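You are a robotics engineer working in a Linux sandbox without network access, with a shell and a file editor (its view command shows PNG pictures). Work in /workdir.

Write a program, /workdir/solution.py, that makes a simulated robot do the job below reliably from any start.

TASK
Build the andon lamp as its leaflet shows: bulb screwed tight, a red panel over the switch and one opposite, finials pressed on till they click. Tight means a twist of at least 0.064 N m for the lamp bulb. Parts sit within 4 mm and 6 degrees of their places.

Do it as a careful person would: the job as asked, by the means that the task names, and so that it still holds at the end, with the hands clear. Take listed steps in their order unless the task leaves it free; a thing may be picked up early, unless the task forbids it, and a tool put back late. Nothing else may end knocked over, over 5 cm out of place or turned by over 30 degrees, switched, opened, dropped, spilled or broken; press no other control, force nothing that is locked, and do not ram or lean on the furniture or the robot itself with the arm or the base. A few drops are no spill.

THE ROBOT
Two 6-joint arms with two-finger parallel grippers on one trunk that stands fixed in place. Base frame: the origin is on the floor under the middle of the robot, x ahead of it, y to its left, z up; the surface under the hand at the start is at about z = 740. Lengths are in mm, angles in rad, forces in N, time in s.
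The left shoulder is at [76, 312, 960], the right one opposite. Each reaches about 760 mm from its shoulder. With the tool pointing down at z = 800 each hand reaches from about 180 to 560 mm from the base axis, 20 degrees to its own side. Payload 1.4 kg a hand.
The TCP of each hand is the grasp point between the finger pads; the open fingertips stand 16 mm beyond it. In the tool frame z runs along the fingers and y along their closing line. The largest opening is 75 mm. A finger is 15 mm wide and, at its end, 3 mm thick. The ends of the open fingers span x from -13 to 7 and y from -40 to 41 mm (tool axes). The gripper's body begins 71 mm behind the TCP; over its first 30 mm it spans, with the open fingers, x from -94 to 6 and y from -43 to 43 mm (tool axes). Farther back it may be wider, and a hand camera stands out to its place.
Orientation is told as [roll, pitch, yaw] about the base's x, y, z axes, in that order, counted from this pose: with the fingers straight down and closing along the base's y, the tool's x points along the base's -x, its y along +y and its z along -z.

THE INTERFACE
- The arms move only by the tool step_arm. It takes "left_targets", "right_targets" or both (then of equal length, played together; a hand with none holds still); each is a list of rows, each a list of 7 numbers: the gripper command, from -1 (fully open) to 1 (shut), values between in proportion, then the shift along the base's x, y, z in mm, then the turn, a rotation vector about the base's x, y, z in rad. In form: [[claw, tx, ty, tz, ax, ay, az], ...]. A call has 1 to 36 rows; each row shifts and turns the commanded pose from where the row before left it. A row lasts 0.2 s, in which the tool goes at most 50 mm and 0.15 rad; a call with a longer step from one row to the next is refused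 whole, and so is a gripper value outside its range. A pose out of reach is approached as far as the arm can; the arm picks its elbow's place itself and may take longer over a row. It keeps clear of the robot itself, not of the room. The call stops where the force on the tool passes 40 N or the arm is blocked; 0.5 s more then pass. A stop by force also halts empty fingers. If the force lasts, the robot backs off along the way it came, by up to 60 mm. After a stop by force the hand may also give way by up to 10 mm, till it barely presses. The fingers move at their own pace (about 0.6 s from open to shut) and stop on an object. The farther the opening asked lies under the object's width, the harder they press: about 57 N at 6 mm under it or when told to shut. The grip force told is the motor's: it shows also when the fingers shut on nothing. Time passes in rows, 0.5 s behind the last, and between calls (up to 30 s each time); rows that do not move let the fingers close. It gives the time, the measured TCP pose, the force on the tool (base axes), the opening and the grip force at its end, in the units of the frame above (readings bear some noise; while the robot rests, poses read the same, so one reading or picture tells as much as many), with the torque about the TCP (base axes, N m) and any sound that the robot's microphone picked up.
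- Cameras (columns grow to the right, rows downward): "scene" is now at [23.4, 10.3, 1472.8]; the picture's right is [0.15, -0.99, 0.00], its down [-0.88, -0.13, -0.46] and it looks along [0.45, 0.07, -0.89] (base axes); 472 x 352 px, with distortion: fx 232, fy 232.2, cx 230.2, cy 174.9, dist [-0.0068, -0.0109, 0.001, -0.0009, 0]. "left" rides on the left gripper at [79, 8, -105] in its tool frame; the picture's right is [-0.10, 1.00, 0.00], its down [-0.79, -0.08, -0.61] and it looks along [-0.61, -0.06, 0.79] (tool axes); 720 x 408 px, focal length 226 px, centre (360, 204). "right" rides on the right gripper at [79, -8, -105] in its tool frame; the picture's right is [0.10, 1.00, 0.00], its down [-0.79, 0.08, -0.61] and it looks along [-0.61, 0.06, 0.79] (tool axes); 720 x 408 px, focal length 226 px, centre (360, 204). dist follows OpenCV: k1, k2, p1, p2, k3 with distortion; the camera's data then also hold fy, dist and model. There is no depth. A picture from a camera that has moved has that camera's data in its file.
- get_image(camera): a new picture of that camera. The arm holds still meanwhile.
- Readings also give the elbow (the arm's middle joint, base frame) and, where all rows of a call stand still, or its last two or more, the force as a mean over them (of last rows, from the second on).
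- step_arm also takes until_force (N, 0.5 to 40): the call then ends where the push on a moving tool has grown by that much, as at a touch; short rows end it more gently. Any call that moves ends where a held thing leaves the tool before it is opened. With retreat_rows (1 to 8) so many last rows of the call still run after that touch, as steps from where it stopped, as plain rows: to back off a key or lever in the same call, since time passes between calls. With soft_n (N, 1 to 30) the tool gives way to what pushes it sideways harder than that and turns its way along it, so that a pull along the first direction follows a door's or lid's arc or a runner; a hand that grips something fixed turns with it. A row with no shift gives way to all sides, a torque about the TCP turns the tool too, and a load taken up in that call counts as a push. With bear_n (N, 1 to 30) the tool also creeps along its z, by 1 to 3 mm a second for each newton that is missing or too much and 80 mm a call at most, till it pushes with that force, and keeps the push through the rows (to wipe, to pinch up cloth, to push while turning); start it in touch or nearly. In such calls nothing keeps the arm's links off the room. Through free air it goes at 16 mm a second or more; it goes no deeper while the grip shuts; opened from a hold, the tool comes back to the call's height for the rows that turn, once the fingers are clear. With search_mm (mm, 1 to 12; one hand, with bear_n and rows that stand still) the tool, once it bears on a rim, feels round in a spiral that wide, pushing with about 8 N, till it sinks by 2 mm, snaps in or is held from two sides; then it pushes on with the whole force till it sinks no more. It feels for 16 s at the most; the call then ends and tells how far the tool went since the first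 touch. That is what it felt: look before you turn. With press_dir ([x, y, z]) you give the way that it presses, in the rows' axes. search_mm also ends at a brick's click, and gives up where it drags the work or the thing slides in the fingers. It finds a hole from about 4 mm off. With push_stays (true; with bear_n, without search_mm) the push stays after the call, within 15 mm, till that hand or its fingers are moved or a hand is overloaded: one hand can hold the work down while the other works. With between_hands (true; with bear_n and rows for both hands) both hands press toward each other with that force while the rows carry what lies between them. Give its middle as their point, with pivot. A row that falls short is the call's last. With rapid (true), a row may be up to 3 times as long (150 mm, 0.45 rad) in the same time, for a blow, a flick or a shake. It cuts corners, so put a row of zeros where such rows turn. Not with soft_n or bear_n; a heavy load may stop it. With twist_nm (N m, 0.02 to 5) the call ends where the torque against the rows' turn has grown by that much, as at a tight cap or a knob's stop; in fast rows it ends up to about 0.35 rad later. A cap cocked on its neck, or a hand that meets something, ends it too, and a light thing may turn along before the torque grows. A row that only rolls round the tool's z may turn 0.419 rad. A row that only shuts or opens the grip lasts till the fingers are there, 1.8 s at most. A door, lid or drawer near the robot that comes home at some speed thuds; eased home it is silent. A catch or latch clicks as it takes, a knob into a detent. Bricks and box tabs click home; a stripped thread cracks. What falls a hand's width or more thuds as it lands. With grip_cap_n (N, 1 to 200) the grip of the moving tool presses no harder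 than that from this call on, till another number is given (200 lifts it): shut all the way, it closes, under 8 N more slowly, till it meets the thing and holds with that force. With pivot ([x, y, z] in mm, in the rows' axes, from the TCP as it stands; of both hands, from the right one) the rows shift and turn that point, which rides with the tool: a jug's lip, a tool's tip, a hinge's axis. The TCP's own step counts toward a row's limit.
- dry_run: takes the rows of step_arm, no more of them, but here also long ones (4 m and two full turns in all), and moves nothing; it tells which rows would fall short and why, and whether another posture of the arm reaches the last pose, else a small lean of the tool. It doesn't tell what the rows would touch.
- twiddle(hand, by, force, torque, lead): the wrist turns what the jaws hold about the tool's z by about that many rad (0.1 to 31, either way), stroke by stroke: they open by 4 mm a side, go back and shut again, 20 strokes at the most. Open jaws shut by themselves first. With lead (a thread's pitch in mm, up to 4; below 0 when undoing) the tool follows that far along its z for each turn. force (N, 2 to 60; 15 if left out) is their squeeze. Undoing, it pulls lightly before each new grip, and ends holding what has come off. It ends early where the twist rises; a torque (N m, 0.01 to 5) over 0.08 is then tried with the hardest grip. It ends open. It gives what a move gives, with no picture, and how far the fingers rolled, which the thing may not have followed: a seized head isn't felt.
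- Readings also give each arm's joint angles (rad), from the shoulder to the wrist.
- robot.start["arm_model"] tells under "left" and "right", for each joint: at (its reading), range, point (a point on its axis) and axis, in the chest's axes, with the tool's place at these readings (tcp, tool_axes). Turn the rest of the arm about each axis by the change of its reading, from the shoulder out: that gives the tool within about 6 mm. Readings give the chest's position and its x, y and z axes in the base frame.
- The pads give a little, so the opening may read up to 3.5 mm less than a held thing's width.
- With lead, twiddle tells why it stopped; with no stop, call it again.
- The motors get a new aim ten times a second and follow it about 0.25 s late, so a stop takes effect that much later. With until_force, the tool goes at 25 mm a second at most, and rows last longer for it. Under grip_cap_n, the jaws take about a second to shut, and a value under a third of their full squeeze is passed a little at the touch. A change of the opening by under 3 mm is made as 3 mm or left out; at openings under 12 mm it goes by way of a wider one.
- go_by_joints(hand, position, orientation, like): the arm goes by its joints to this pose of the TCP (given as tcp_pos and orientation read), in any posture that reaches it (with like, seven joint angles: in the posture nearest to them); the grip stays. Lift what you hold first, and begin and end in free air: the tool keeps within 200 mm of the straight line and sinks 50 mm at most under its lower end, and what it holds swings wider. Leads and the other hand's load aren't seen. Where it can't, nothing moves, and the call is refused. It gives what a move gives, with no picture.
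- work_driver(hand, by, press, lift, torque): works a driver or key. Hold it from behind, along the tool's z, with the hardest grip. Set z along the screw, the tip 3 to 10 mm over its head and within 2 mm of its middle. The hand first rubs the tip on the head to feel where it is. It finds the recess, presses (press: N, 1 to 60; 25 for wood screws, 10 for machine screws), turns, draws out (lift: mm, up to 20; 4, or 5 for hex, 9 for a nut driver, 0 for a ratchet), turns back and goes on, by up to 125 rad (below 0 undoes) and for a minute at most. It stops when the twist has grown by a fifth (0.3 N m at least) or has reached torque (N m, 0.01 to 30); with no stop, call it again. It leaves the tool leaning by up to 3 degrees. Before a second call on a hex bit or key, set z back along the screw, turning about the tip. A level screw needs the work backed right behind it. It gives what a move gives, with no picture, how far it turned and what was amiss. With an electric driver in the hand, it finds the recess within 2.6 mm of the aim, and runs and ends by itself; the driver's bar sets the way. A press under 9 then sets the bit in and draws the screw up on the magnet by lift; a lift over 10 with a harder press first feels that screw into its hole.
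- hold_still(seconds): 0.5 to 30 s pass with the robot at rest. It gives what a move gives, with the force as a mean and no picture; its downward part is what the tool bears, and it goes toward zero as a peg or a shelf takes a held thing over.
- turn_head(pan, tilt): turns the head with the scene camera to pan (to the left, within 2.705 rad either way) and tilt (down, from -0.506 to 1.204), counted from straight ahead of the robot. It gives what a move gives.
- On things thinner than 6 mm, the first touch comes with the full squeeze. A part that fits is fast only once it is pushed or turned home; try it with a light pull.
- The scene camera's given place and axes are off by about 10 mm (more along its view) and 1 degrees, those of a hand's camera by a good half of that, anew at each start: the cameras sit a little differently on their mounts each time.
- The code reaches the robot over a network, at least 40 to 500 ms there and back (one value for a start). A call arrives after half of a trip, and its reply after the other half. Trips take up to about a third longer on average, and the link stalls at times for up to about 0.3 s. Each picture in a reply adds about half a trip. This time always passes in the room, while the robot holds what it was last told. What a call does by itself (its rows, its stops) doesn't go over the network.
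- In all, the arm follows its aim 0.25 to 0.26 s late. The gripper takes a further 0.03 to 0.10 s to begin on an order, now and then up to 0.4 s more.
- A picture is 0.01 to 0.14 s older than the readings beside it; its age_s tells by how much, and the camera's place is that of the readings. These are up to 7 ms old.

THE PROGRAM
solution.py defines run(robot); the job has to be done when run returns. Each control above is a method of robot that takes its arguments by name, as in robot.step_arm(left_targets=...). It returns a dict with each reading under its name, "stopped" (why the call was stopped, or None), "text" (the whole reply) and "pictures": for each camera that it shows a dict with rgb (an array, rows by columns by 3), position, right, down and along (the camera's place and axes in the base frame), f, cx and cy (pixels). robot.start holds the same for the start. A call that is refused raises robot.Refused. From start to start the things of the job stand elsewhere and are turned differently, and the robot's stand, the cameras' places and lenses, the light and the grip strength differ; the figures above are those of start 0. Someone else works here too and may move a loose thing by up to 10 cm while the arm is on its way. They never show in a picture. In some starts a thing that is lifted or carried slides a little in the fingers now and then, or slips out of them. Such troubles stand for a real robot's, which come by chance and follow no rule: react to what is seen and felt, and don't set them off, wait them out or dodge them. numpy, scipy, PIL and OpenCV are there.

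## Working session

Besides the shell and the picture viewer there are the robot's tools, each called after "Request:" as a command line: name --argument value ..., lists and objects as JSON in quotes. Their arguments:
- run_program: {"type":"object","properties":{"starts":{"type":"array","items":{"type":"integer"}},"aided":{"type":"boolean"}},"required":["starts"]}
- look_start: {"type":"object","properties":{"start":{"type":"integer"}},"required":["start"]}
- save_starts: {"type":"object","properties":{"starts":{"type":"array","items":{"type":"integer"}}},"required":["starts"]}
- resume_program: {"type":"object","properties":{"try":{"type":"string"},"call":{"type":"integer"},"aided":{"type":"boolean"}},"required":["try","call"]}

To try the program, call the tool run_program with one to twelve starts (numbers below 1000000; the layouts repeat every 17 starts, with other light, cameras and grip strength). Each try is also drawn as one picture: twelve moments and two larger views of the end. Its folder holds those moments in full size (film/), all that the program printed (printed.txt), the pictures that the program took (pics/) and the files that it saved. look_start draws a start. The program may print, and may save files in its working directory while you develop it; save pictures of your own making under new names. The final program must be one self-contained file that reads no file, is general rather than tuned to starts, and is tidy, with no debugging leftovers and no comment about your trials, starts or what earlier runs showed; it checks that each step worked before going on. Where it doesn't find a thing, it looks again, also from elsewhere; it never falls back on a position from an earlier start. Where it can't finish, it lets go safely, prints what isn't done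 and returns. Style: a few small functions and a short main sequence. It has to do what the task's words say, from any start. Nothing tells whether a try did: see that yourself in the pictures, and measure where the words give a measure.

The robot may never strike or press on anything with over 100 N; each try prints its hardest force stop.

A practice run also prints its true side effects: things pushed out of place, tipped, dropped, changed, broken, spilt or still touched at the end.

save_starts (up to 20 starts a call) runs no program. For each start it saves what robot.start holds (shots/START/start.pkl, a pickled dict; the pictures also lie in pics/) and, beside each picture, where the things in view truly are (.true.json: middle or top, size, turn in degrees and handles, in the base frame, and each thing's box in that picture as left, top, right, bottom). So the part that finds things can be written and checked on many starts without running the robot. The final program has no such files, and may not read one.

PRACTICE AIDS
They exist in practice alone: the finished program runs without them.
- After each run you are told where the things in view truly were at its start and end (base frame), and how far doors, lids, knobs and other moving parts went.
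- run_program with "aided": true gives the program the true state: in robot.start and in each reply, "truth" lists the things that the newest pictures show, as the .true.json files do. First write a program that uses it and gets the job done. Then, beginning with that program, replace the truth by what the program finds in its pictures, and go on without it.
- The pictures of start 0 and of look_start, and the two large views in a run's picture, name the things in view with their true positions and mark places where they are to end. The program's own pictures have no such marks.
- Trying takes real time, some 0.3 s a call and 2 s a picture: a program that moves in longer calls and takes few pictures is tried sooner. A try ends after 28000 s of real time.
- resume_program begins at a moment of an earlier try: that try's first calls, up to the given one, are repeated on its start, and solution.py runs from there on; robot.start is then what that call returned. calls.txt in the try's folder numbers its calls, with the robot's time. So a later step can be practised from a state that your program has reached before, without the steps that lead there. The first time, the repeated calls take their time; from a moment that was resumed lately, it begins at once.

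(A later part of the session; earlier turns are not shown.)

```bash
cd /workdir; cat src/a_geometry.py src/b_parts.py src/c_vision.py
```

```text
"""Builds the andon lamp with two soft, uncalibrated arms.

Everything is measured by fitting solid models to the edges in the pictures.
Poses are 4x4 matrices in mm.  The world frame stands on the board under the
middle of the lamp base, with z up and the switch on the -x side.
"""
import functools
import itertools

import cv2
import numpy as np
from scipy.linalg import block_diag
from scipy.sparse.csgraph import dijkstra
from scipy.spatial import ConvexHull
from scipy.spatial.transform import Rotation

# ---------------------------------------------------------------- poses

inv = np.linalg.inv
norm = np.linalg.norm
X, Y, Z = np.eye(3)
RANDOM = np.random.default_rng(0)


def pose(shift=(0, 0, 0), turn=(0, 0, 0)):
    """The pose with this origin and this rotation vector."""
    T = np.eye(4)
    T[:3, :3] = cv2.Rodrigues(np.array(turn, float))[0]
    T[:3, 3] = shift
    return T


def twist(T):
    """Shift and rotation vector of a pose, as six numbers."""
    return np.r_[T[:3, 3], Rotation.from_matrix(T[:3, :3]).as_rotvec()]


def nudged(T, step):
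    """T shifted and turned about its own origin, along the outer axes."""
    out = pose(turn=step[3:]) @ T
    out[:3, 3] = T[:3, 3] + step[:3]
    return out


def gap(A, B):
    """The step that nudges A onto B."""
    return np.r_[B[:3, 3] - A[:3, 3], twist(B @ inv(A))[3:]]


def slid(distance, way):
    """Shifts along a direction, for any array of distances."""
    T = np.tile(np.eye(4), np.shape(distance) + (1, 1))
    T[..., :3, 3] = np.multiply.outer(distance, way)
    return T


def raised(T, height):
    return slid(height, Z) @ T


def frame(x, y, z, origin):
    T = np.eye(4)
    T[:3] = np.column_stack([x, y, z, origin])
    return T


def apply(T, points):
    return points @ T[:3, :3].T + T[:3, 3]


def slopes(function, size):
    """Derivatives of a pose-valued function of some numbers about zero, one column each."""
    centre = function(np.zeros(size))
    return np.array([gap(centre, function(1e-4 * e)) for e in np.eye(size)]).T / 1e-4


def unit(v):
    return v / np.maximum(norm(v, axis=-1, keepdims=True), 1e-9)


# ---------------------------------------------------------------- solids

COLOURS = dict(
    room=(170, 140, 110), table=(220, 188, 133), felt=(178, 173, 158), dark=(175, 118, 88),
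    light=(243, 228, 186), hole=(35, 25, 20), green=(119, 217, 136), white=(240, 237, 232),
    glass=(240, 235, 222), steel=(180, 165, 150), brass=(170, 122, 40), red=(235, 108, 70),
    cream=(240, 218, 180), yellow=(204, 164, 68), black=(60, 55, 55), post=(130, 82, 62), groove=(65, 40, 30))
MATERIAL = {name: i for i, name in enumerate(COLOURS)}
LOG_COLOUR = np.log(np.array(list(COLOURS.values())) + 25.0)
MAX_FACES = 18


def box(material, x, y, z):
    """A block; each span is (from, to), or a width that is centred on zero."""
    spans = [(-s / 2, s / 2) if np.isscalar(s) else s for s in (x, y, z)]
    return [(material, np.array(list(itertools.product(*spans)), float))]


def lathe(material, profile, at=(0, 0)):
    """A round body along z from a profile of (diameter, height) pairs."""
    a = np.arange(16) * np.pi / 8
    rings = [np.c_[at[0] + 0.505 * d * np.cos(a), at[1] + 0.505 * d * np.sin(a), np.full(16, z)]
             for d, z in profile]
    return [(material, np.r_[low, high]) for low, high in zip(rings, rings[1:])]


def placed(solids, T):
    return [(material, apply(T, points)) for material, points in solids]


def faces_and_edges(points):
    """Planes of a convex hull, and its edges with the normals on their two sides."""
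    hull = ConvexHull(points)
    _, first, face = np.unique(hull.equations.round(4) + 0.0, axis=0,
                               return_index=True, return_inverse=True)
    planes, face, edges = hull.equations[first], face.ravel(), []
    for i, k in itertools.product(range(len(face)), range(3)):
        j = hull.neighbors[i, k]
        if face[i] < face[j]:
            a, b = points[np.delete(hull.simplices[i], k)]
            stops = np.linspace(a, b, int(norm(b - a) // 50) + 2)
            edges += [[*ends, *planes[[face[i], face[j]], :3]] for ends in zip(stops, stops[1:])]
    return planes, edges


class Shape:
    """A rigid body made of convex solids."""

    def __init__(self, solids):
        self.solids = solids
        hulls = [faces_and_edges(points) for _, points in solids]
        self.planes = np.array([np.resize(planes, (MAX_FACES, 4)) for planes, _ in hulls])
        self.edges = np.array([edge for _, edges in hulls for edge in edges])
        self.material = np.array([MATERIAL[material] for material, _ in solids])
        self.corners = np.array([box(None, *zip(p.min(0), p.max(0)))[0][1] for _, p in solids])
        self.points = np.concatenate([points for _, points in solids])

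    def planes_at(self, T):
        return self.planes @ inv(T)


# ---------------------------------------------------------------- the kit and the gripper

CORNERS = list(itertools.product((1, -1), repeat=2))
BASE_TOP, RECESS_FLOOR, POCKET_FLOOR, TABLE_TOP = 35.3, 29.7, 13.2, -11.0
FELT = (-206.0, 124.8), (-445.5, 445.5)
STANDS = [(75, -170 - 60 * k) for k in range(4)]
RACKS = [(-157 + 70 * k, 170) for k in range(4)]
RING = (-19.6, -350.2)


def rim(material, outer, inner, z):
    """A square frame round a rectangular hole."""
    solids = []
    for s in (1, -1):
        solids += box(material, sorted((s * inner[0] / 2, s * outer / 2)), outer, z)
        solids += box(material, inner[0], sorted((s * inner[1] / 2, s * outer / 2)), z)
    return solids


def base_solids():
    solids = rim("dark", 142.5, (57, 57), (0, BASE_TOP)) + rim("post", 57, (30.6, 46.4), (0, RECESS_FLOOR))
    solids += box("post", 30.6, 46.4, (0, POCKET_FLOOR)) + box("yellow", (-71.8, -71.25), 44, (7, 26))
    for a, b in CORNERS:
        solids += placed(box("hole", 11.9, 11.9, (-1, 0.02)), pose([55 * a, 55 * b, BASE_TOP]))
    return solids


def stand_solids():
    solids = []
    for stand in STANDS:
        solids += placed(box("light", 21.2, 21.2, (0, 18.6)), pose([*stand, 0]))
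    for (x, y), (a, b) in itertools.product(RACKS, CORNERS):
        solids += placed(box("light", 5.0, 11.6, (0, 19.3)), pose([x + 4.6 * a, y + 38 * b, 0]))
    return solids + lathe("light", [(30.4, 0), (30.4, 14)], RING) + lathe("post", [(17, 13), (17, 14.02)], RING)


def post_solids():
    solids = box("post", 11, 11, (-88, -67.6)) + box("groove", 9.6, 9.6, (-67.6, 56.5))
    for a, b in CORNERS:
        solids += placed(box("post", 6.7, 6.7, (-67.6, 56.5)), pose([5.9 * a, 5.9 * b, 0]))
    return solids + lathe("light", [(7, 56.5), (7, 88)])


def rail_solids(material, low):
    holes = [lathe("hole", [(8.1, low - 0.02), (8.1, low + 11.02)], (x, 0))[0] for x in (55, -55)]
    return box(material, 156, 18.2, (low, low + 11)) + holes


def finger_solids(side, carriage):
    """A finger with its pad in the plane y = 0, on the side of y with the given sign."""
    bend = [(5.4, 0, -10), (5.4, 7.7, -10), (-28.5, 7.7, -10), (-28.5, 0.7, -10)]
    tip = [(5.7, 0, 16), (5.7, 2.7, 16), (-6.4, 2.7, 16), (-6.4, 0, 16)]
    root = [(9, 4, -62.1), (9, 22.7, -62.1), (-60, 23.2, -62.1), (-78.2, 4.8, -62.1), (5.5, 23.3, -46.9)]
    solids = [("black", np.array(bend + tip, float)), ("black", np.array(bend + root, float))]
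    if carriage:
        solids += box("black", (-62.4, 5.6), (4, 23.8), (-66.7, -62.1))
        solids += box("black", (-12, 5.6), (-34.8, 4), (-66.7, -62.1))
        solids += box("black", (-12, 3.6), (-34.8, -5), (-74, -66.7))
    return placed(solids, np.diag([1, side, 1, 1]))


def palm_solids(side):
    outline = [(-8, -38.1), (-8, 42.7), (-46, -38.2), (-46, 38), (-80, -36), (-80, 36)]
    plate = np.array([(x, y, z) for x, y in outline for z in (-84, -78.5)])
    solids = box("black", (-22, -1.7), (-37, 43.6), (-78.5, -70.8)) + [("black", plate)]
    return placed(solids, np.diag([1, side, 1, 1]))


MOTOR = Shape(lathe("black", [(62, -190), (62, -85)], (-44, 0)))
BRACKET = Shape(box("black", (-15, 70), 40, (-140, -105)) + box("black", (62, 104), 56, (-138, -93)))
SHAPES = {
    "table": Shape(box("table", (-300, 400), 1500, (-60, TABLE_TOP))),
    "board": Shape(box("felt", *FELT, (-1, 0)) + box("light", (-209.4, 128.2), 897.8, (TABLE_TOP, -2))),
    "stands": Shape(stand_solids()),
    "base": Shape(base_solids()),
    "bin": Shape(box("yellow", (154, 390), (-581, -274), (TABLE_TOP, 70))),
    "leaflet": Shape(placed(box("white", 2, 422.5, (0, 304.5)), pose(turn=0.51 * Y))),
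    "battery": Shape(box("green", 45.2, 29.6, 16.2)),
    "holder": Shape(box("white", 55.6, 55.6, (-15.0, -7.2)) + lathe("white", [(26, -7.2), (26, 14.8)])
                    + lathe("post", [(16.6, 14), (16.6, 14.82)])),
    "bulb": Shape(lathe("steel", [(14.4, -32), (14.4, -13.5)])
                  + lathe("glass", [(14, -13.5), (32, 1.2), (32, 19.8), (16, 32)])),
    "post": Shape(post_solids()),
    "red panel": Shape(box("light", 99, 4, 124) + box("red", 83, 4.04, 108)),
    "cream panel": Shape(box("light", 99, 4, 124) + box("cream", 83, 4.04, 108)),
    "plain rail": Shape(rail_solids("dark", -5.5)),
    "lipped rail": Shape(rail_solids("light", 0) + box("light", 89, 18.2, (-11, 0))),
    "finial": Shape(lathe("brass", [(15.6, -9.1), (15.6, 1.8), (14, 4.8), (9.6, 7.7), (1, 9.6)])),
}


# ---------------------------------------------------------------- fitting models to pictures

class View:
    """One picture, with the pose of the camera that took it."""

    def __init__(self, picture):
        self.f, self.centre = picture["f"], np.array([picture["cx"], picture["cy"]]) - 0.5
        self.rgb = picture["rgb"]
        if "dist" in picture:
            K = np.array([[self.f, 0, self.centre[0]], [0, self.f, self.centre[1]], [0, 0, 1]])
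            self.rgb = cv2.undistort(self.rgb, K, np.array(picture["dist"]))
        self.size = np.array(self.rgb.shape[1::-1])
        self.told = frame(*(unit(np.array(picture[k])) for k in ("right", "down", "along")),
                          picture["position"])
        self.pose = self.told
        self.blurred = {}

    def smooth(self, sigma):
        if sigma not in self.blurred:
            self.blurred[sigma] = cv2.GaussianBlur(self.rgb.astype(np.float32), (0, 0), sigma)
        return self.blurred[sigma]

    def sample(self, uv, sigma=0.6):
        """Colours at the pixels uv[rows, columns]."""
        uv = uv.astype(np.float32)
        return cv2.remap(self.smooth(sigma), uv[..., 0], uv[..., 1], cv2.INTER_LINEAR,
                         borderMode=cv2.BORDER_REPLICATE)

    def sees(self, bodies):
        """The bodies of the world in the camera's frame."""
        world = inv(self.pose)
        return [(shape, world @ T) for shape, T in bodies]

    def project(self, p):
        return self.centre + self.f * p[..., :2] / np.maximum(p[..., 2:], 1.0)

    def rays(self, uv):
        return np.c_[(uv - self.centre) / self.f, np.ones(len(uv))]

    def holds(self, uv, border=3):
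        return ((uv > border) & (uv < self.size - 1 - border)).all(-1)

    def cast(self, bodies, uv):
        """Depth, body, material and normal of what each pixel shows.

        bodies lists (shape, pose in the camera's frame).
        """
        planes = np.concatenate([s.planes_at(T) for s, T in bodies]).astype(np.float32)
        corners = np.concatenate([apply(T, s.corners) for s, T in bodies])
        owner = np.concatenate([np.full(len(s.planes), i) for i, (s, _) in enumerate(bodies)])
        materials = np.concatenate([s.material for s, _ in bodies])
        seen, ahead = self.project(corners), corners[..., 2] > 1
        low = np.where(ahead.all(1)[:, None], seen.min(1), -np.inf)
        high = np.where(ahead.all(1)[:, None], seen.max(1), np.inf)
        u, v = uv[:, :1], uv[:, 1:]
        ray, solid = np.nonzero((u > low[:, 0]) & (u < high[:, 0]) & (v > low[:, 1])
                                & (v < high[:, 1]) & ahead.any(1))
        p = planes[solid]
        slope = (p[..., :3] @ self.rays(uv).astype(np.float32)[ray, :, None])[..., 0] + 1e-12
        reach = -p[..., 3] / slope
        entry = np.where(slope < 0, reach, -1e9)
        near = entry.max(1)
        hits = np.flatnonzero((near < np.where(slope > 0, reach, 1e9).min(1)) & (near > 1))
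        hits = hits[np.argsort(-near[hits])]
        depth, body = np.full(len(uv), 1e4), np.full(len(uv), -1)
        material, normal = np.zeros(len(uv), int), np.zeros((len(uv), 3))
        depth[ray[hits]], body[ray[hits]] = near[hits], owner[solid[hits]]
        material[ray[hits]] = materials[solid[hits]]
        normal[ray[hits]] = p[hits, entry[hits].argmax(1), :3]
        return depth, body, material, normal


def edge_points(view, shape, T, spacing):
    """Points along the edges of a body that face the camera, with the edges' directions."""
    a, b = apply(T, shape.edges[:, 0]), apply(T, shape.edges[:, 1])
    normals = shape.edges[:, 2:] @ T[:3, :3].T
    facing = np.einsum("ijk,ik->ij", normals, a) < 0
    sharp = (normals[:, 0] * normals[:, 1]).sum(1) < 0.5
    wanted = (facing[:, 0] != facing[:, 1]) | (facing.all(1) & sharp)
    pixels = norm(np.cross(b - a, unit(a + b)), axis=1) * view.f / np.maximum(norm(a + b, axis=1) / 2, 50)
    total = np.cumsum(np.minimum(pixels, 600) * wanted)
    marks = np.arange(spacing / 2, total[-1], spacing)
    edge = np.searchsorted(total, marks)
    along = (total[edge] - marks) / np.minimum(pixels, 600)[edge]
    start, span = shape.edges[edge, 0], shape.edges[edge, 1] - shape.edges[edge, 0]
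    return start + along[:, None] * span, unit(span)


class Outline:
    """The visible edge points of some bodies in a view, with the colour step expected at each."""

    def __init__(self, view, bodies, others, spacing):
        self.view = view
        found = [edge_points(view, shape, T, spacing) for shape, T in bodies]
        body = np.concatenate([np.full(len(p), i) for i, (p, _) in enumerate(found)])
        local = np.concatenate([p for p, _ in found])
        point = np.concatenate([apply(T, p) for (_, T), (p, _) in zip(bodies, found)])
        way = np.concatenate([d @ T[:3, :3].T for (_, T), (_, d) in zip(bodies, found)])
        uv = view.project(point)
        normal = unit(view.project(point + 0.1 * way) - uv) @ [[0, 1], [-1, 0]]
        keep = np.flatnonzero(view.holds(uv) & (point[:, 2] > 20))
        offsets = np.array([-1.6, -0.1, 0.1, 1.6])[:, None, None]
        probes = (uv[keep] + offsets * normal[keep]).reshape(-1, 2)
        depth, owner, material, face = (a.reshape(4, len(keep), *a.shape[1:])
                                        for a in view.cast(bodies + others, probes))
        up = inv(view.pose)[:3, 2]
        colour = LOG_COLOUR[material] + np.where(owner < 0, 0, 0.35 * (face @ up - 1))[..., None]
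        step, at_edge = colour[3] - colour[0], colour[2] - colour[1]
        z = point[keep, 2]
        own = ((owner[1:3] == body[keep]) & (abs(depth[1:3] - z) < 1 + 0.01 * z)).any(0)
        own &= depth[1:3].min(0) > z - 1 - 0.01 * z
        jump = abs(depth[2] - depth[1]) > 4 + 0.02 * z
        fold = (face[1] * face[2]).sum(1) < 0.5
        good = own & ((norm(at_edge, axis=1) > 0.15) | jump | fold) & (norm(step - at_edge, axis=1) < 0.5)
        good &= (material[[0, 3]] != MATERIAL["black"]).any(0)
        backdrop = (owner[[0, 3]] < 0).any(0)
        self.signed = (norm(step, axis=1) > np.where(backdrop, 0.9, 0.3))[good]
        self.step = unit(step[good])
        self.weight = np.where(norm(step, axis=1) > 0.3, 1.0, np.where(backdrop, 0.6, 0.3))[good]
        keep = keep[good]
        self.body, self.local, self.normal = body[keep], local[keep], normal[keep]

    def __len__(self):
        return len(self.body)

    def pixels(self, poses):
        T = np.array(poses)[self.body]
        return self.view.project(np.einsum("nij,nj->ni", T[:, :3, :3], self.local) + T[:, :3, 3])

    def contrast(self, before, after):
        """How much the colours on the two sides of each point look like its edge."""
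        step = np.log((after + 25) / (before + 25))
        along = np.einsum("nkc,nc->nk", step, self.step)
        size = np.sqrt(np.einsum("nkc,nkc->nk", step, step))
        return np.where(self.signed[:, None], np.maximum(along, 0), size)

    def scores(self, uv, sigma):
        """Edge scores from 0 to 1 at trial pixels uv[point, trial]."""
        reach = max(1.0, sigma) * self.normal[:, None]
        c = self.contrast(self.view.sample(uv - reach, sigma), self.view.sample(uv + reach, sigma))
        return c / (c + 0.25)

    def measure(self, uv, reach):
        """Offset along the normal to the nearest good edge, and the trust in it."""
        s = np.arange(-reach - 1.5, reach + 1.51, 0.25)
        line = uv[:, None] + s[:, None] * self.normal[:, None]
        side = self.normal[:, None, ::-1] * [1, -1]
        colours = sum(self.view.sample(line + k * side) for k in (-1, 0, 1)) / 3
        before, after, s = colours[:, :-6], colours[:, 6:], s[3:-3]
        contrast = self.contrast(before, after)
        slope = norm(after - before, axis=2) * (contrast > 0.02)
        peak = (slope[:, 1:-1] >= slope[:, :-2]) & (slope[:, 1:-1] > slope[:, 2:])
        merit = peak * np.sqrt(contrast[:, 1:-1]) * np.exp(-0.5 * (s[1:-1] / (0.7 * reach)) ** 2)
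        i, k = np.arange(len(uv)), merit.argmax(1) + 1
        low, mid, high = slope[i, k - 1], slope[i, k], slope[i, k + 1]
        offset = s[k] + 0.125 * np.clip((high - low) / (2 * mid - low - high + 1e-6), -1, 1)
        trust = np.clip((contrast[i, k] - 0.04) / 0.2, 0, 1) * (merit.max(1) > 0)
        return offset, trust


class Fit:
    """Fits the numbers x of a model to pictures, given a normal prior about zero.

    model(x) gives, for each view, the (shape, pose in the camera's frame) to be
    matched; others holds what may hide them or lie behind them.  faith tells how
    much each body counts in the fine fit.
    """

    def __init__(self, views, model, others, sigma, spacing=4.0, faith=None):
        self.views, self.model, self.others, self.spacing = views, model, others, spacing
        self.faith = np.ones(99) if faith is None else np.array(faith)
        sigma = np.array(sigma, float)
        self.root = np.diag(sigma) if sigma.ndim == 1 else np.linalg.cholesky(sigma)
        self.y = np.zeros(len(sigma))
        self.information = np.eye(len(sigma))

    @property
    def x(self):
        return self.root @ self.y

    @property
    def covariance(self):
        return self.root @ inv(self.information) @ self.root.T

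    def trace(self, spacing):
        outlines = [Outline(view, bodies, others, spacing)
                    for view, bodies, others in zip(self.views, self.model(self.x), self.others)]
        self.outlines = outlines
        return sum(map(len, outlines)) > 3

    def pixels(self, y):
        return [o.pixels([T for _, T in bodies])
                for o, bodies in zip(self.outlines, self.model(self.root @ y))]

    def linearised(self):
        """For each view that shows something: outline, pixels and their derivatives."""
        uv = self.pixels(self.y)
        moved = [self.pixels(self.y + 0.01 * e) for e in np.eye(len(self.y))]
        return [(o, uv[i], np.stack([100 * (m[i] - uv[i]) for m in moved], -1))
                for i, o in enumerate(self.outlines) if len(o)]

    def search(self, blurs=(3.0, 2.0, 1.2), trials=400, spread=1.0):
        """Coarse alignment by sampling, from blurred to sharp."""
        cover = np.eye(len(self.y)) * spread ** 2
        for sigma in blurs:
            if not self.trace(2 * self.spacing):
                break
            terms, mean = self.linearised(), np.zeros(len(self.y))
            total = sum(o.weight.sum() for o, _, _ in terms)
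            for _ in range(3):
                steps = RANDOM.multivariate_normal(mean, cover, trials)
                steps[0] = mean
                score = sum(o.weight @ o.scores(uv[:, None] + (J @ steps.T).transpose(0, 2, 1), sigma)
                            for o, uv, J in terms) / total
                best = steps[np.argsort(0.003 * ((self.y + steps) ** 2).sum(1) - score)[:trials // 20]]
                mean = best[:trials // 60].mean(0)
                cover = 0.3 * cover + (best - mean).T @ (best - mean) / len(best)
            self.y = self.y + mean
        return self

    def unsure(self):
        """By about how many pixels the prior leaves the outlines open."""
        if not self.trace(3 * self.spacing):
            return 0
        return np.percentile(np.concatenate([norm(J, axis=(1, 2)) for _, _, J in self.linearised()]), 80)

    def align(self):
        """Searches as widely as the prior asks for, then refines."""
        unsure = self.unsure()
        blurs = [blur for blur in (8, 5, 3, 2, 1.2) if blur < 0.8 * unsure]
        return self.search(blurs, 900 if unsure > 8 else 300).refine()

    def refine(self, reaches=(3.0, 2.0, 1.5)):
        """Robust least squares on the edges found near the model's own."""
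        for reach in reaches:
            if not self.trace(self.spacing):
                break
            terms = self.linearised()
            J = np.concatenate([np.einsum("ni,nik->nk", o.normal, D) for o, _, D in terms])
            offset, trust = np.concatenate([o.measure(uv, reach) for o, uv, _ in terms], axis=1)
            trust = trust * np.concatenate([self.faith[o.body] * o.weight / np.sqrt(1 + np.bincount(o.body)[o.body] / 60)
                                            for o, _, _ in terms])
            step = np.zeros(len(self.y))
            for scale in reach * np.array([0.6, 0.4, 0.3, 0.3]):
                w = trust / (1 + ((offset - J @ step) / scale) ** 2) ** 2 / 0.7 ** 2
                self.information = np.eye(len(step)) + J.T @ (w[:, None] * J)
                step = np.linalg.solve(self.information, J.T @ (w * offset) - self.y)
            self.y = self.y + step
        return self

    def support(self):
        """For each body: the share of its visible outline that the pictures confirm, and its length."""
        self.trace(self.spacing)
        count = len(self.model(self.x)[0])
        found, total = np.zeros(count), np.zeros(count)
        for o, uv in zip(self.outlines, self.pixels(self.y)):
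            if len(o):
                offset, trust = o.measure(uv, 2.0)
                found += np.bincount(o.body, o.weight * trust * np.exp(-(offset / 0.9) ** 2), count)
                total += np.bincount(o.body, o.weight, count)
        return found / (total + 2), total * self.spacing
```

```bash
cd /workdir; cat src/d_kinematics.py src/e_arm.py src/f_room.py
```

```text
# ---------------------------------------------------------------- kinematics

LOWEST = np.array([-2.583, -1.536, 0.035, -1.536, 0.035, -2.059])
HIGHEST = np.array([3.019, 2.059, 3.054, 1.536, 3.107, 2.059])
UPPER_ARM, FOREARM, FOREARM_BEND, WRIST = 264.0, 252.24, 0.2402, 74.0
TOOL_DOWN = np.diag([-1.0, 1, -1, 1])
FLANGE = TOOL_DOWN @ pose([44, 0, 166.3])


def spin(axis, angle):
    """Turns about a coordinate axis, for any array of angles."""
    i, j = (axis + 1) % 3, (axis + 2) % 3
    T = np.tile(np.eye(4), np.shape(angle) + (1, 1))
    T[..., i, i] = T[..., j, j] = np.cos(angle)
    T[..., j, i], T[..., i, j] = np.sin(angle), -np.sin(angle)
    return T


def links(side, q):
    """Poses of forearm, wrist and tool in the robot's frame, for joint angles q[..., 6]."""
    q = np.moveaxis(q, -1, 0)
    shoulder = pose([60, 300 * side, 960]) @ spin(2, -side * q[0]) @ pose(20 * X) @ spin(1, q[1])
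    forearm = shoulder @ pose(UPPER_ARM * Z) @ spin(1, q[2] - np.pi / 2)
    wrist = forearm @ pose([245, 0, 60]) @ spin(1, q[3] - np.pi / 2) @ pose(-WRIST * Z)
    return forearm, wrist, wrist @ spin(0, side * (q[4] - np.pi / 2)) @ spin(2, side * q[5]) @ FLANGE


def joint_angles(side, T):
    """Joint angles for tool poses T[..., 4, 4]; out of reach, the arm comes out stretched."""
    wrist = T @ inv(FLANGE)
    x, y, z = np.moveaxis(wrist[..., :3, 3] - [60, 300 * side, 960], -1, 0)
    heading = np.arctan2(y, x)
    R = spin(2, -heading) @ wrist
    pitch, roll = np.arctan2(R[..., 0, 2], R[..., 2, 2]), np.arctan2(R[..., 1, 0], R[..., 1, 1])
    lean = -np.arcsin(np.clip(R[..., 1, 2], -1, 1))
    out, up = np.hypot(x, y) - 20 + WRIST * np.sin(pitch), z + WRIST * np.cos(pitch)
    span = np.hypot(out, up)
    bend = np.arccos(np.clip((span ** 2 - UPPER_ARM ** 2 - FOREARM ** 2) / (2 * UPPER_ARM * FOREARM), -1, 1))
    shoulder = np.arctan2(out, up) - np.arctan2(FOREARM * np.sin(bend), UPPER_ARM + FOREARM * np.cos(bend))
    elbow = bend + FOREARM_BEND
    return np.stack([-side * heading, shoulder, elbow, pitch - shoulder - elbow + np.pi,
                     side * lean + np.pi / 2, side * roll], -1)


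def reach_left(q):
    """How far joint angles lie inside their limits, and from the stretched elbow, in rad."""
    return np.minimum(np.minimum(q - LOWEST, HIGHEST - q).min(-1), 0.5 * (q[..., 2] - FOREARM_BEND - 0.15))


# ---------------------------------------------------------------- one arm

OPEN = 75.0
SHAKE = np.outer([20, -17, 14, -11, 8, -5, 2, 0], [0.6, 1.7, -1.2, 1.2, 1, 0.9]) / 1000
# Errors of an arm: its stand, joint zeros, sag per joint, tool offset, and play in the joints.
STAND, ZERO, SAG, TIP, PLAY = (slice(6 * i, 6 * i + 6) for i in range(5))
ERROR_SPREAD = np.r_[15, 15, 10, np.array([10, 10, 12, 5, 4, 3, 50, 45, 50, 1, 4, 4, 7, 4, 1]) / 1000,
                     0.6, 0.6, 0.6, np.array([3, 3, 3, 2.6, 1.1, 1, 1.5, 2, 1.6]) / 1000]
STIFFNESS = np.array([80, 80, 80, 10, 10, 10]) * 1000.0
USUAL_SAG, BACKLASH = np.array([[0, 8, 4, 10, 0, 0], [0, 0, 0, 1.8, 2.6, 0.8]]) / 1000


class Setback(Exception):
    """A step did not work out, and may be tried again."""


def gravity_loads(side, q):
    """Roughly how hard gravity turns each joint, on a scale of one."""
    def height(angles):
        return apply_each(links(side, angles)[2], np.array([-40.0, 0, -110]))[..., 2]

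    sinking = (height(q)[..., None] - height(q[..., None, :] + 1e-4 * np.eye(6))) / 1e-4
    return sinking / [400, 400, 250, 130, 60, 20]


def apply_each(T, points):
    return (T[..., :3, :3] @ points[..., None])[..., 0] + T[..., :3, 3]


def claw_for(width):
    return float(np.clip(1 - 2 * width / OPEN, -1, 1))


def paces(rows):
    """Shares of the way after each row of a move that starts and ends gently."""
    count = int(rows) + 3 if rows > 0.5 else 1
    pace = np.minimum(np.arange(1, count + 1), np.arange(count, 0, -1)).clip(0, 3)
    return np.cumsum(pace) / pace.sum()


class Arm:
    """Moves one arm, and keeps an estimate of how its true pose differs from its readings."""

    def __init__(self, robot, name):
        self.robot, self.name, self.side = robot, name, 1 if name == "left" else -1
        self.stand = np.eye(4)
        self.errors, self.cover = np.zeros(30), np.diag(ERROR_SPREAD ** 2)
        right, along = (unit(np.array([a, b * self.side, c])) * s for a, b, c, s in
                        ((-0.098, 0.995, 0, self.side), (-0.609, -0.06, 0.791, 1)))
        self.mount = frame(right, np.cross(along, right), along, [79, 8 * self.side, -104.5])
        self.fingers = [Shape(finger_solids(s, s == self.side)) for s in (1, -1)]
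        self.palm = Shape(palm_solids(self.side))
        self.held, self.claw, self.refused, self.heard = None, -1.0, [], ""
        self.read(robot.start)
        self.aim = self.seen_at = self.q

    def read(self, reply):
        tool = pose(reply[self.name + "_tcp_pos"],
                    Rotation.from_euler("xyz", reply[self.name + "_orientation"]).as_rotvec())
        self.q = joint_angles(self.side, tool @ TOOL_DOWN)
        self.width, self.reply = reply[self.name + "_grip_width"], reply
        self.heard += reply.get("heard", "")
        self.force, self.torque = (np.array(reply[self.name + key]) for key in ("_ft_force", "_torque"))

    def slack(self, q, errors):
        load = gravity_loads(self.side, q)
        return errors[ZERO] + errors[PLAY] + (USUAL_SAG + errors[SAG]) * load + BACKLASH * np.tanh(8 * load)

    def frames(self, q, errors=None):
        """True poses of forearm, wrist and tool in the world, at readings q."""
        e = self.errors if errors is None else errors
        forearm, wrist, tool = links(self.side, q + self.slack(q, e))
        return pose(*e[STAND].reshape(2, 3)) @ self.stand @ np.stack(
            [forearm, wrist, tool @ pose(*e[TIP].reshape(2, 3))], -3)

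    @property
    def tool(self):
        return self.frames(self.q)[2]

    def angles(self, T):
        """Readings that put the tool at the poses T, and how far inside the reach they are."""
        stand, tip = (pose(*self.errors[part].reshape(2, 3)) for part in (STAND, TIP))
        true = joint_angles(self.side, inv(stand @ self.stand) @ T @ inv(tip))
        q = true - self.slack(true - self.slack(true, self.errors), self.errors)
        missed = norm(self.frames(q)[..., 2, :3, 3] - T[..., :3, 3], axis=-1)
        return q, np.where(missed < 0.3, reach_left(q), -1)

    def rough_reach(self, T):
        q = joint_angles(self.side, inv(self.stand) @ T)
        return np.where(q[..., 2] > FOREARM_BEND + 1e-3, reach_left(q), -1)

    def doubt(self):
        """Covariance of the tool's pose, and the gain that turns a correction of it into errors."""
        kept = np.ones(30)
        kept[PLAY] = np.exp(-abs(self.q - self.seen_at).max() / 0.4 - 0.02)
        self.errors, self.seen_at = self.errors * kept, self.q
        self.cover = self.cover * np.outer(kept, kept) + np.diag((1 - kept ** 2) * ERROR_SPREAD ** 2)
        H = slopes(lambda step: self.frames(self.q, self.errors + step)[2], 30)
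        spread = H @ self.cover @ H.T
        return spread, self.cover @ H.T @ inv(spread)

    def learn(self, correction, narrowing, gain):
        self.errors = self.errors + gain @ correction
        self.cover = self.cover - gain @ narrowing @ gain.T

    def hand(self, width=None):
        """The gripper's bodies in the tool's frame."""
        half = (self.width if width is None else width) / 2
        return [(self.fingers[0], pose(half * Y)), (self.fingers[1], pose(-half * Y)),
                (self.palm, np.eye(4)), (MOTOR, np.eye(4))]

    def lost_hold(self):
        return self.held is not None and self.width < max(self.grip - 9, min(self.grip / 2, 9))

    def picture(self):
        return View(self.robot.get_image(camera=self.name)["pictures"][self.name])

    def steps(self, path):
        tools = links(self.side, np.array(path))[2]
        return np.array([gap(a, b) for a, b in zip(tools, tools[1:])])

    def play(self, path, **options):
        """Sends joint angles as rows."""
        stops = [self.aim, *np.clip(path, LOWEST, HIGHEST)]
        steps = self.steps(stops)
        counts = np.maximum(norm(steps[:, :3], axis=1) / 48, norm(steps[:, 3:], axis=1) / 0.14).astype(int) + 1
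        path = [q for a, b, n in zip(stops, stops[1:], counts) for q in np.linspace(a, b, n + 1)[1:]]
        for first in range(0, len(path), 36):
            part = np.array(path[first:first + 36])
            rows = [[self.claw, *map(float, step)] for step in self.steps(np.r_[[self.aim], part])]
            self.read(self.robot.step_arm(**{self.name + "_targets": rows}, **options))
            self.aim = part[-1]
            short = "out of reach" in self.reply["text"]
            if "robot's body" in self.reply["text"]:
                self.refused.append(path[-1])
            if self.reply["stopped"] or short or abs(self.q - self.aim)[:3].max() > 0.3:
                self.aim = self.q
                raise Setback(f"the {self.name} arm was stopped: {self.reply['stopped'] or 'it fell short'}")

    def eased(self, start, end, speed):
        """Joint angles for each row of a smooth move at about this many mm a second."""
        steps = self.steps(np.linspace(start, end, 11))
        rows = 10 * max(norm(steps[:, :3], axis=1).max() / min(0.2 * speed, 45),
                        norm(steps[:, 3:], axis=1).max() / min(0.001 * speed, 0.135))
        return list(start + np.outer(paces(rows), end - start))

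    def move(self, stops, shake=True):
        """Moves through joint angles in free air; a fading shake at the end frees the joints of their friction."""
        path = [q for a, b in zip([self.aim] + list(stops), stops) for q in self.eased(a, b, 200)]
        self.play(path + list(path[-1] + SHAKE) * shake)
        if shake:
            self.aim = self.q

    def reachable(self, T, margin=-0.04):
        """Readings for the poses T; where the wrist would bend too far, the tool leans about its point instead."""
        q, reach = self.angles(T)
        for _ in range(3):
            excess = (q[..., 3:4] - HIGHEST[3] + 0.025).clip(0, 0.1)
            if excess.any():
                T, axes = T.copy(), self.frames(q)[..., 1, :3, 1]
                T[..., :3, :3] = Rotation.from_rotvec(-0.6 * excess * axes).as_matrix() @ T[..., :3, :3]
                q, reach = self.angles(T)
        if np.min(reach) < margin:
            raise Setback(f"out of the {self.name} arm's reach")
        return q

    def glide(self, T, shake=False, speed=80):
        """Moves the tool's aim straight to a pose."""
        start = self.frames(self.aim)[2]
        step = gap(start, T)
        shares = paces(5 * norm(step * [1, 1, 1, 150, 150, 150]) / speed)
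        path = list(self.reachable(np.array([nudged(start, share * step) for share in shares])))
        self.play(path + list(path[-1] + SHAKE) if shake else path)

    def settle(self, T, tolerance=1.0, tries=2):
        """Brings the tool straight to a pose in free air, as exactly as it can."""
        for _ in range(tries):
            self.glide(T, shake=True)
            self.aim, miss = self.q, gap(self.tool, T)
            if norm(miss[:3] * [1, 1, 0.5]) < tolerance:
                break

    def feel(self, T, point, steps, **options):
        """Works the tool through small steps about the pose T, with the joints trembling against their friction.

        Each step tells its number of rows, and the shift, the turn about the point and the push at the point
        that are reached by then.  The aim leads the soft joints by as much as they give under that push.
        """
        ends = np.cumsum([step[0] for step in steps])
        rows = np.arange(1, ends[-1] + 1)
        values = np.array([np.interp(rows, ends, column) for column in np.array([np.r_[s[1:]] for s in steps]).T]).T
        q = self.reachable(np.array([pose(point + v[:3], v[3:6]) @ pose(-point) @ T for v in values]), -0.12)
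        moved = apply_each(self.frames(q[:, None] + 1e-4 * np.eye(7, 6, -1))[:, :, 2], apply(inv(T), point))
        give = np.einsum("njk,nk->nj", moved[:, 1:] - moved[:, :1], values[:, 6:]) / 1e-4 / STIFFNESS
        tremble = np.outer((-1) ** rows * np.minimum(1, (ends[-1] - rows) / 4), 0.7 * SHAKE[0])
        self.play(q + give + tremble, **options)

    def set_fingers(self, width, **options):
        self.claw = claw_for(width)
        self.play([self.aim], **options)


# ---------------------------------------------------------------- keeping clear

ROOMY = 32.0
LEVER = np.array([400, 400, 300, 200, 200, 100])
TRUNK = Shape(box("black", (-200, 147), 832, (600, 852)) + box("black", (-60, 75), 110, (852, 1600))
              + [block for y, half in itertools.product((300, -300), ((45, 28), (28, 45)))
                 for block in placed(box("black", 2 * half[0], 2 * half[1], (852, 975)), pose([60, y, 0]))])
OPEN_HAND = Shape(placed(finger_solids(1, False), pose(37.5 * Y)) + placed(finger_solids(-1, False), pose(-37.5 * Y)))
LIMBS = [Shape(box("white", (0, 245), 80, (-35, 100))), Shape(box("black", 80, 90, (-40, 112)))]


@functools.cache
def skin(shape, spacing):
    """Points spread over the faces of a body."""
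    points = []
    for _, corners in shape.solids:
        for triangle in corners[ConvexHull(corners).simplices]:
            n = int(norm(triangle - np.roll(triangle, 1, 0), axis=1).max() / spacing * 2) + 1
            points.append([(i, j, n - i - j) for i in range(n + 1) for j in range(n + 1 - i)] @ triangle / n)
    points = np.concatenate(points)
    outermost = points[np.argsort(-norm(points - points.mean(0), axis=1))]
    return outermost[np.unique(outermost // spacing, axis=0, return_index=True)[1]]


@functools.cache
def patches(shape, spacing):
    """The skin of a body in bunches of 16 neighbouring points."""
    bunches, ready = [skin(shape, spacing)], []
    while bunches:
        p = bunches.pop()
        if len(p) <= 16:
            ready.append(np.resize(p, (16, 3)))
        else:
            bunches += np.array_split(p[np.argsort(p[:, np.ptp(p, axis=0).argmax()])], 2)
    return np.array(ready)


class Obstacles:
    """Bodies in the world, each of their solids taken as a block."""

    def __init__(self, bodies, roomy=16.0):
        self.roomy = roomy
        self.into = np.array([pose(-c.mean(0)) @ inv(T) for shape, T in bodies for c in shape.corners])
        self.half = np.concatenate([np.ptp(shape.corners, axis=1) / 2 for shape, _ in bodies])

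    @staticmethod
    def distance(local, half):
        out = abs(local) - half
        return norm(np.maximum(out, 0), axis=-1) + np.minimum(out.max(-1), 0)

    def gaps(self, points):
        """Distance from each point to the nearest block."""
        return functools.reduce(np.minimum, (self.distance(apply(T, points), half)
                                             for T, half in zip(self.into, self.half)))

    def clearance(self, shape, poses, spacing, berth=0.0):
        """Free room round a body at each of its poses, less the berth it needs, as far as it matters."""
        points = patches(shape, spacing)
        centres = points.mean(1)
        radii, middle = norm(points - centres[:, None], axis=2).max(1), centres.mean(0)
        local = self.into @ poses[:, None]
        bound = norm(points - middle, axis=2).max() + berth + self.roomy
        which, block = np.nonzero(self.distance(apply_each(local, middle), self.half) < bound)
        local, half = local[which, block, :3].transpose(0, 2, 1), self.half[block, None]
        pair, patch = np.nonzero(self.distance(centres @ local[:, :3] + local[:, 3:], half) < radii + berth + self.roomy)
        near = self.distance(points[patch] @ local[pair, :3] + local[pair, 3:], half[pair]).min(1)
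        room = np.full(len(poses), self.roomy)
        np.minimum.at(room, which[pair], near - berth)
        return room


def arm_clearance(arm, q, obstacles, width, load=None):
    """Free room round the arm at joint angles q[n]; load is (shape, pose in the tool's frame)."""
    forearm, wrist, tool = np.moveaxis(arm.frames(q), 1, 0)
    parts = [(finger, tool @ slid(s * width / 2, Y), 4, 0) for finger, s in zip(arm.fingers, (1, -1))]
    parts += [(arm.palm, tool, 8, 2), (MOTOR, tool, 10, 3), (BRACKET, tool, 8, 3)]
    parts += [(load[0], tool @ load[1], 6, 0)] if load else []
    limbs = [(shape, T, 16, 6) for shape, T in zip(LIMBS, (forearm, wrist))]
    trunk, told = Obstacles([(TRUNK, np.eye(4))]), links(arm.side, q)[2]
    own = [(OPEN_HAND, told, 12, 28), (MOTOR, told, 16, 12), (BRACKET, told, 16, 0)]
    own += [(load[0], told @ load[1], 12, 10)] if load else []
    refused = [norm((q - bad) * LEVER, axis=1) / 4 - 10 for bad in arm.refused]
    return np.min([obstacles.clearance(*part) for part in parts + limbs]
                  + [2 * trunk.clearance(*part) for part in own] + refused, axis=0)


def way_up(arm, q, clearance):
    """Joint angles that lead from q up and out into the open, step by step."""
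    way = [q]
    for stride in (15, 20, 25, 30, 40, 50, 60, 70):
        steps = way[-1] + stride * unit(RANDOM.normal([0, -0.7, -0.3, 0, 0, 0], 1, (50, 6))) / LEVER
        room = clearance(np.r_[steps, (steps + way[-1]) / 2]).reshape(2, -1)
        downward, height = arm.frames(steps)[:, 2, 2, 2:].T
        worth = room.min(0) + room[0] + height.clip(None, 430) - 80 * downward + 1000 * reach_left(steps).clip(None, 0.04)
        way.append(steps[worth.argmax()])
    return way[1:]


def shortest_way(nodes, free):
    """The shortest chain of free steps from the first node to the second, or None."""
    cost, known = norm((nodes[:, None] - nodes) * LEVER, axis=2) + 60, set()
    for _ in range(150):
        _, following = dijkstra(cost, indices=1, return_predecessors=True)
        way = [0]
        while way[-1] not in (1, -9999):
            way.append(following[way[-1]])
        if way[-1] != 1:
            break
        for a, b in sorted(zip(way, way[1:]), key=lambda pair: cost[pair]):
            if (a, b) not in known and not free(nodes[a], nodes[b]):
                cost[[a, b]] *= 1.03
                cost[a, b] = cost[b, a] = np.inf
                break
            known.add((a, b))
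        else:
            return list(nodes[way[1:]])
    return None


def route(arm, goal, clearance):
    """Joint angles to pass on a free way to the goal: the farther from its ends, the more room it keeps."""
    ends = nodes = np.array([arm.aim, goal])
    allowed = 0.8 * clearance(ends) - 1
    for growth, most, extra in ((0.25, 30, None), (0.25, 30, 0), (0.15, 24, 20), (0.08, 16, 30), (0.04, 10, 60)):
        def blocked(q):
            need = allowed + growth * norm((q[:, None] - ends) * LEVER, axis=2)
            return clearance(q) < need.min(1).clip(None, most)

        if extra is not None:
            ups = np.array([way_up(arm, end, clearance) for end in ends])
            between = ups[0, -1] + RANDOM.uniform(0, 1, (extra, 1)) * (ups[1, -1] - ups[0, -1])
            nodes = np.r_[ups.reshape(-1, 6), between + RANDOM.normal(0, 0.2, (extra, 6))]
            nodes = np.r_[ends, nodes[(reach_left(nodes) > 0.02) & ~blocked(nodes)]]
        way = shortest_way(nodes, lambda a, b: not blocked(np.linspace(a, b, int(norm((b - a) * LEVER) / 16) + 3)).any())
        if way:
            print("  tight route", most) if most < 24 else None  #dbg
            return way
    raise Setback("no free way for the arm")
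```

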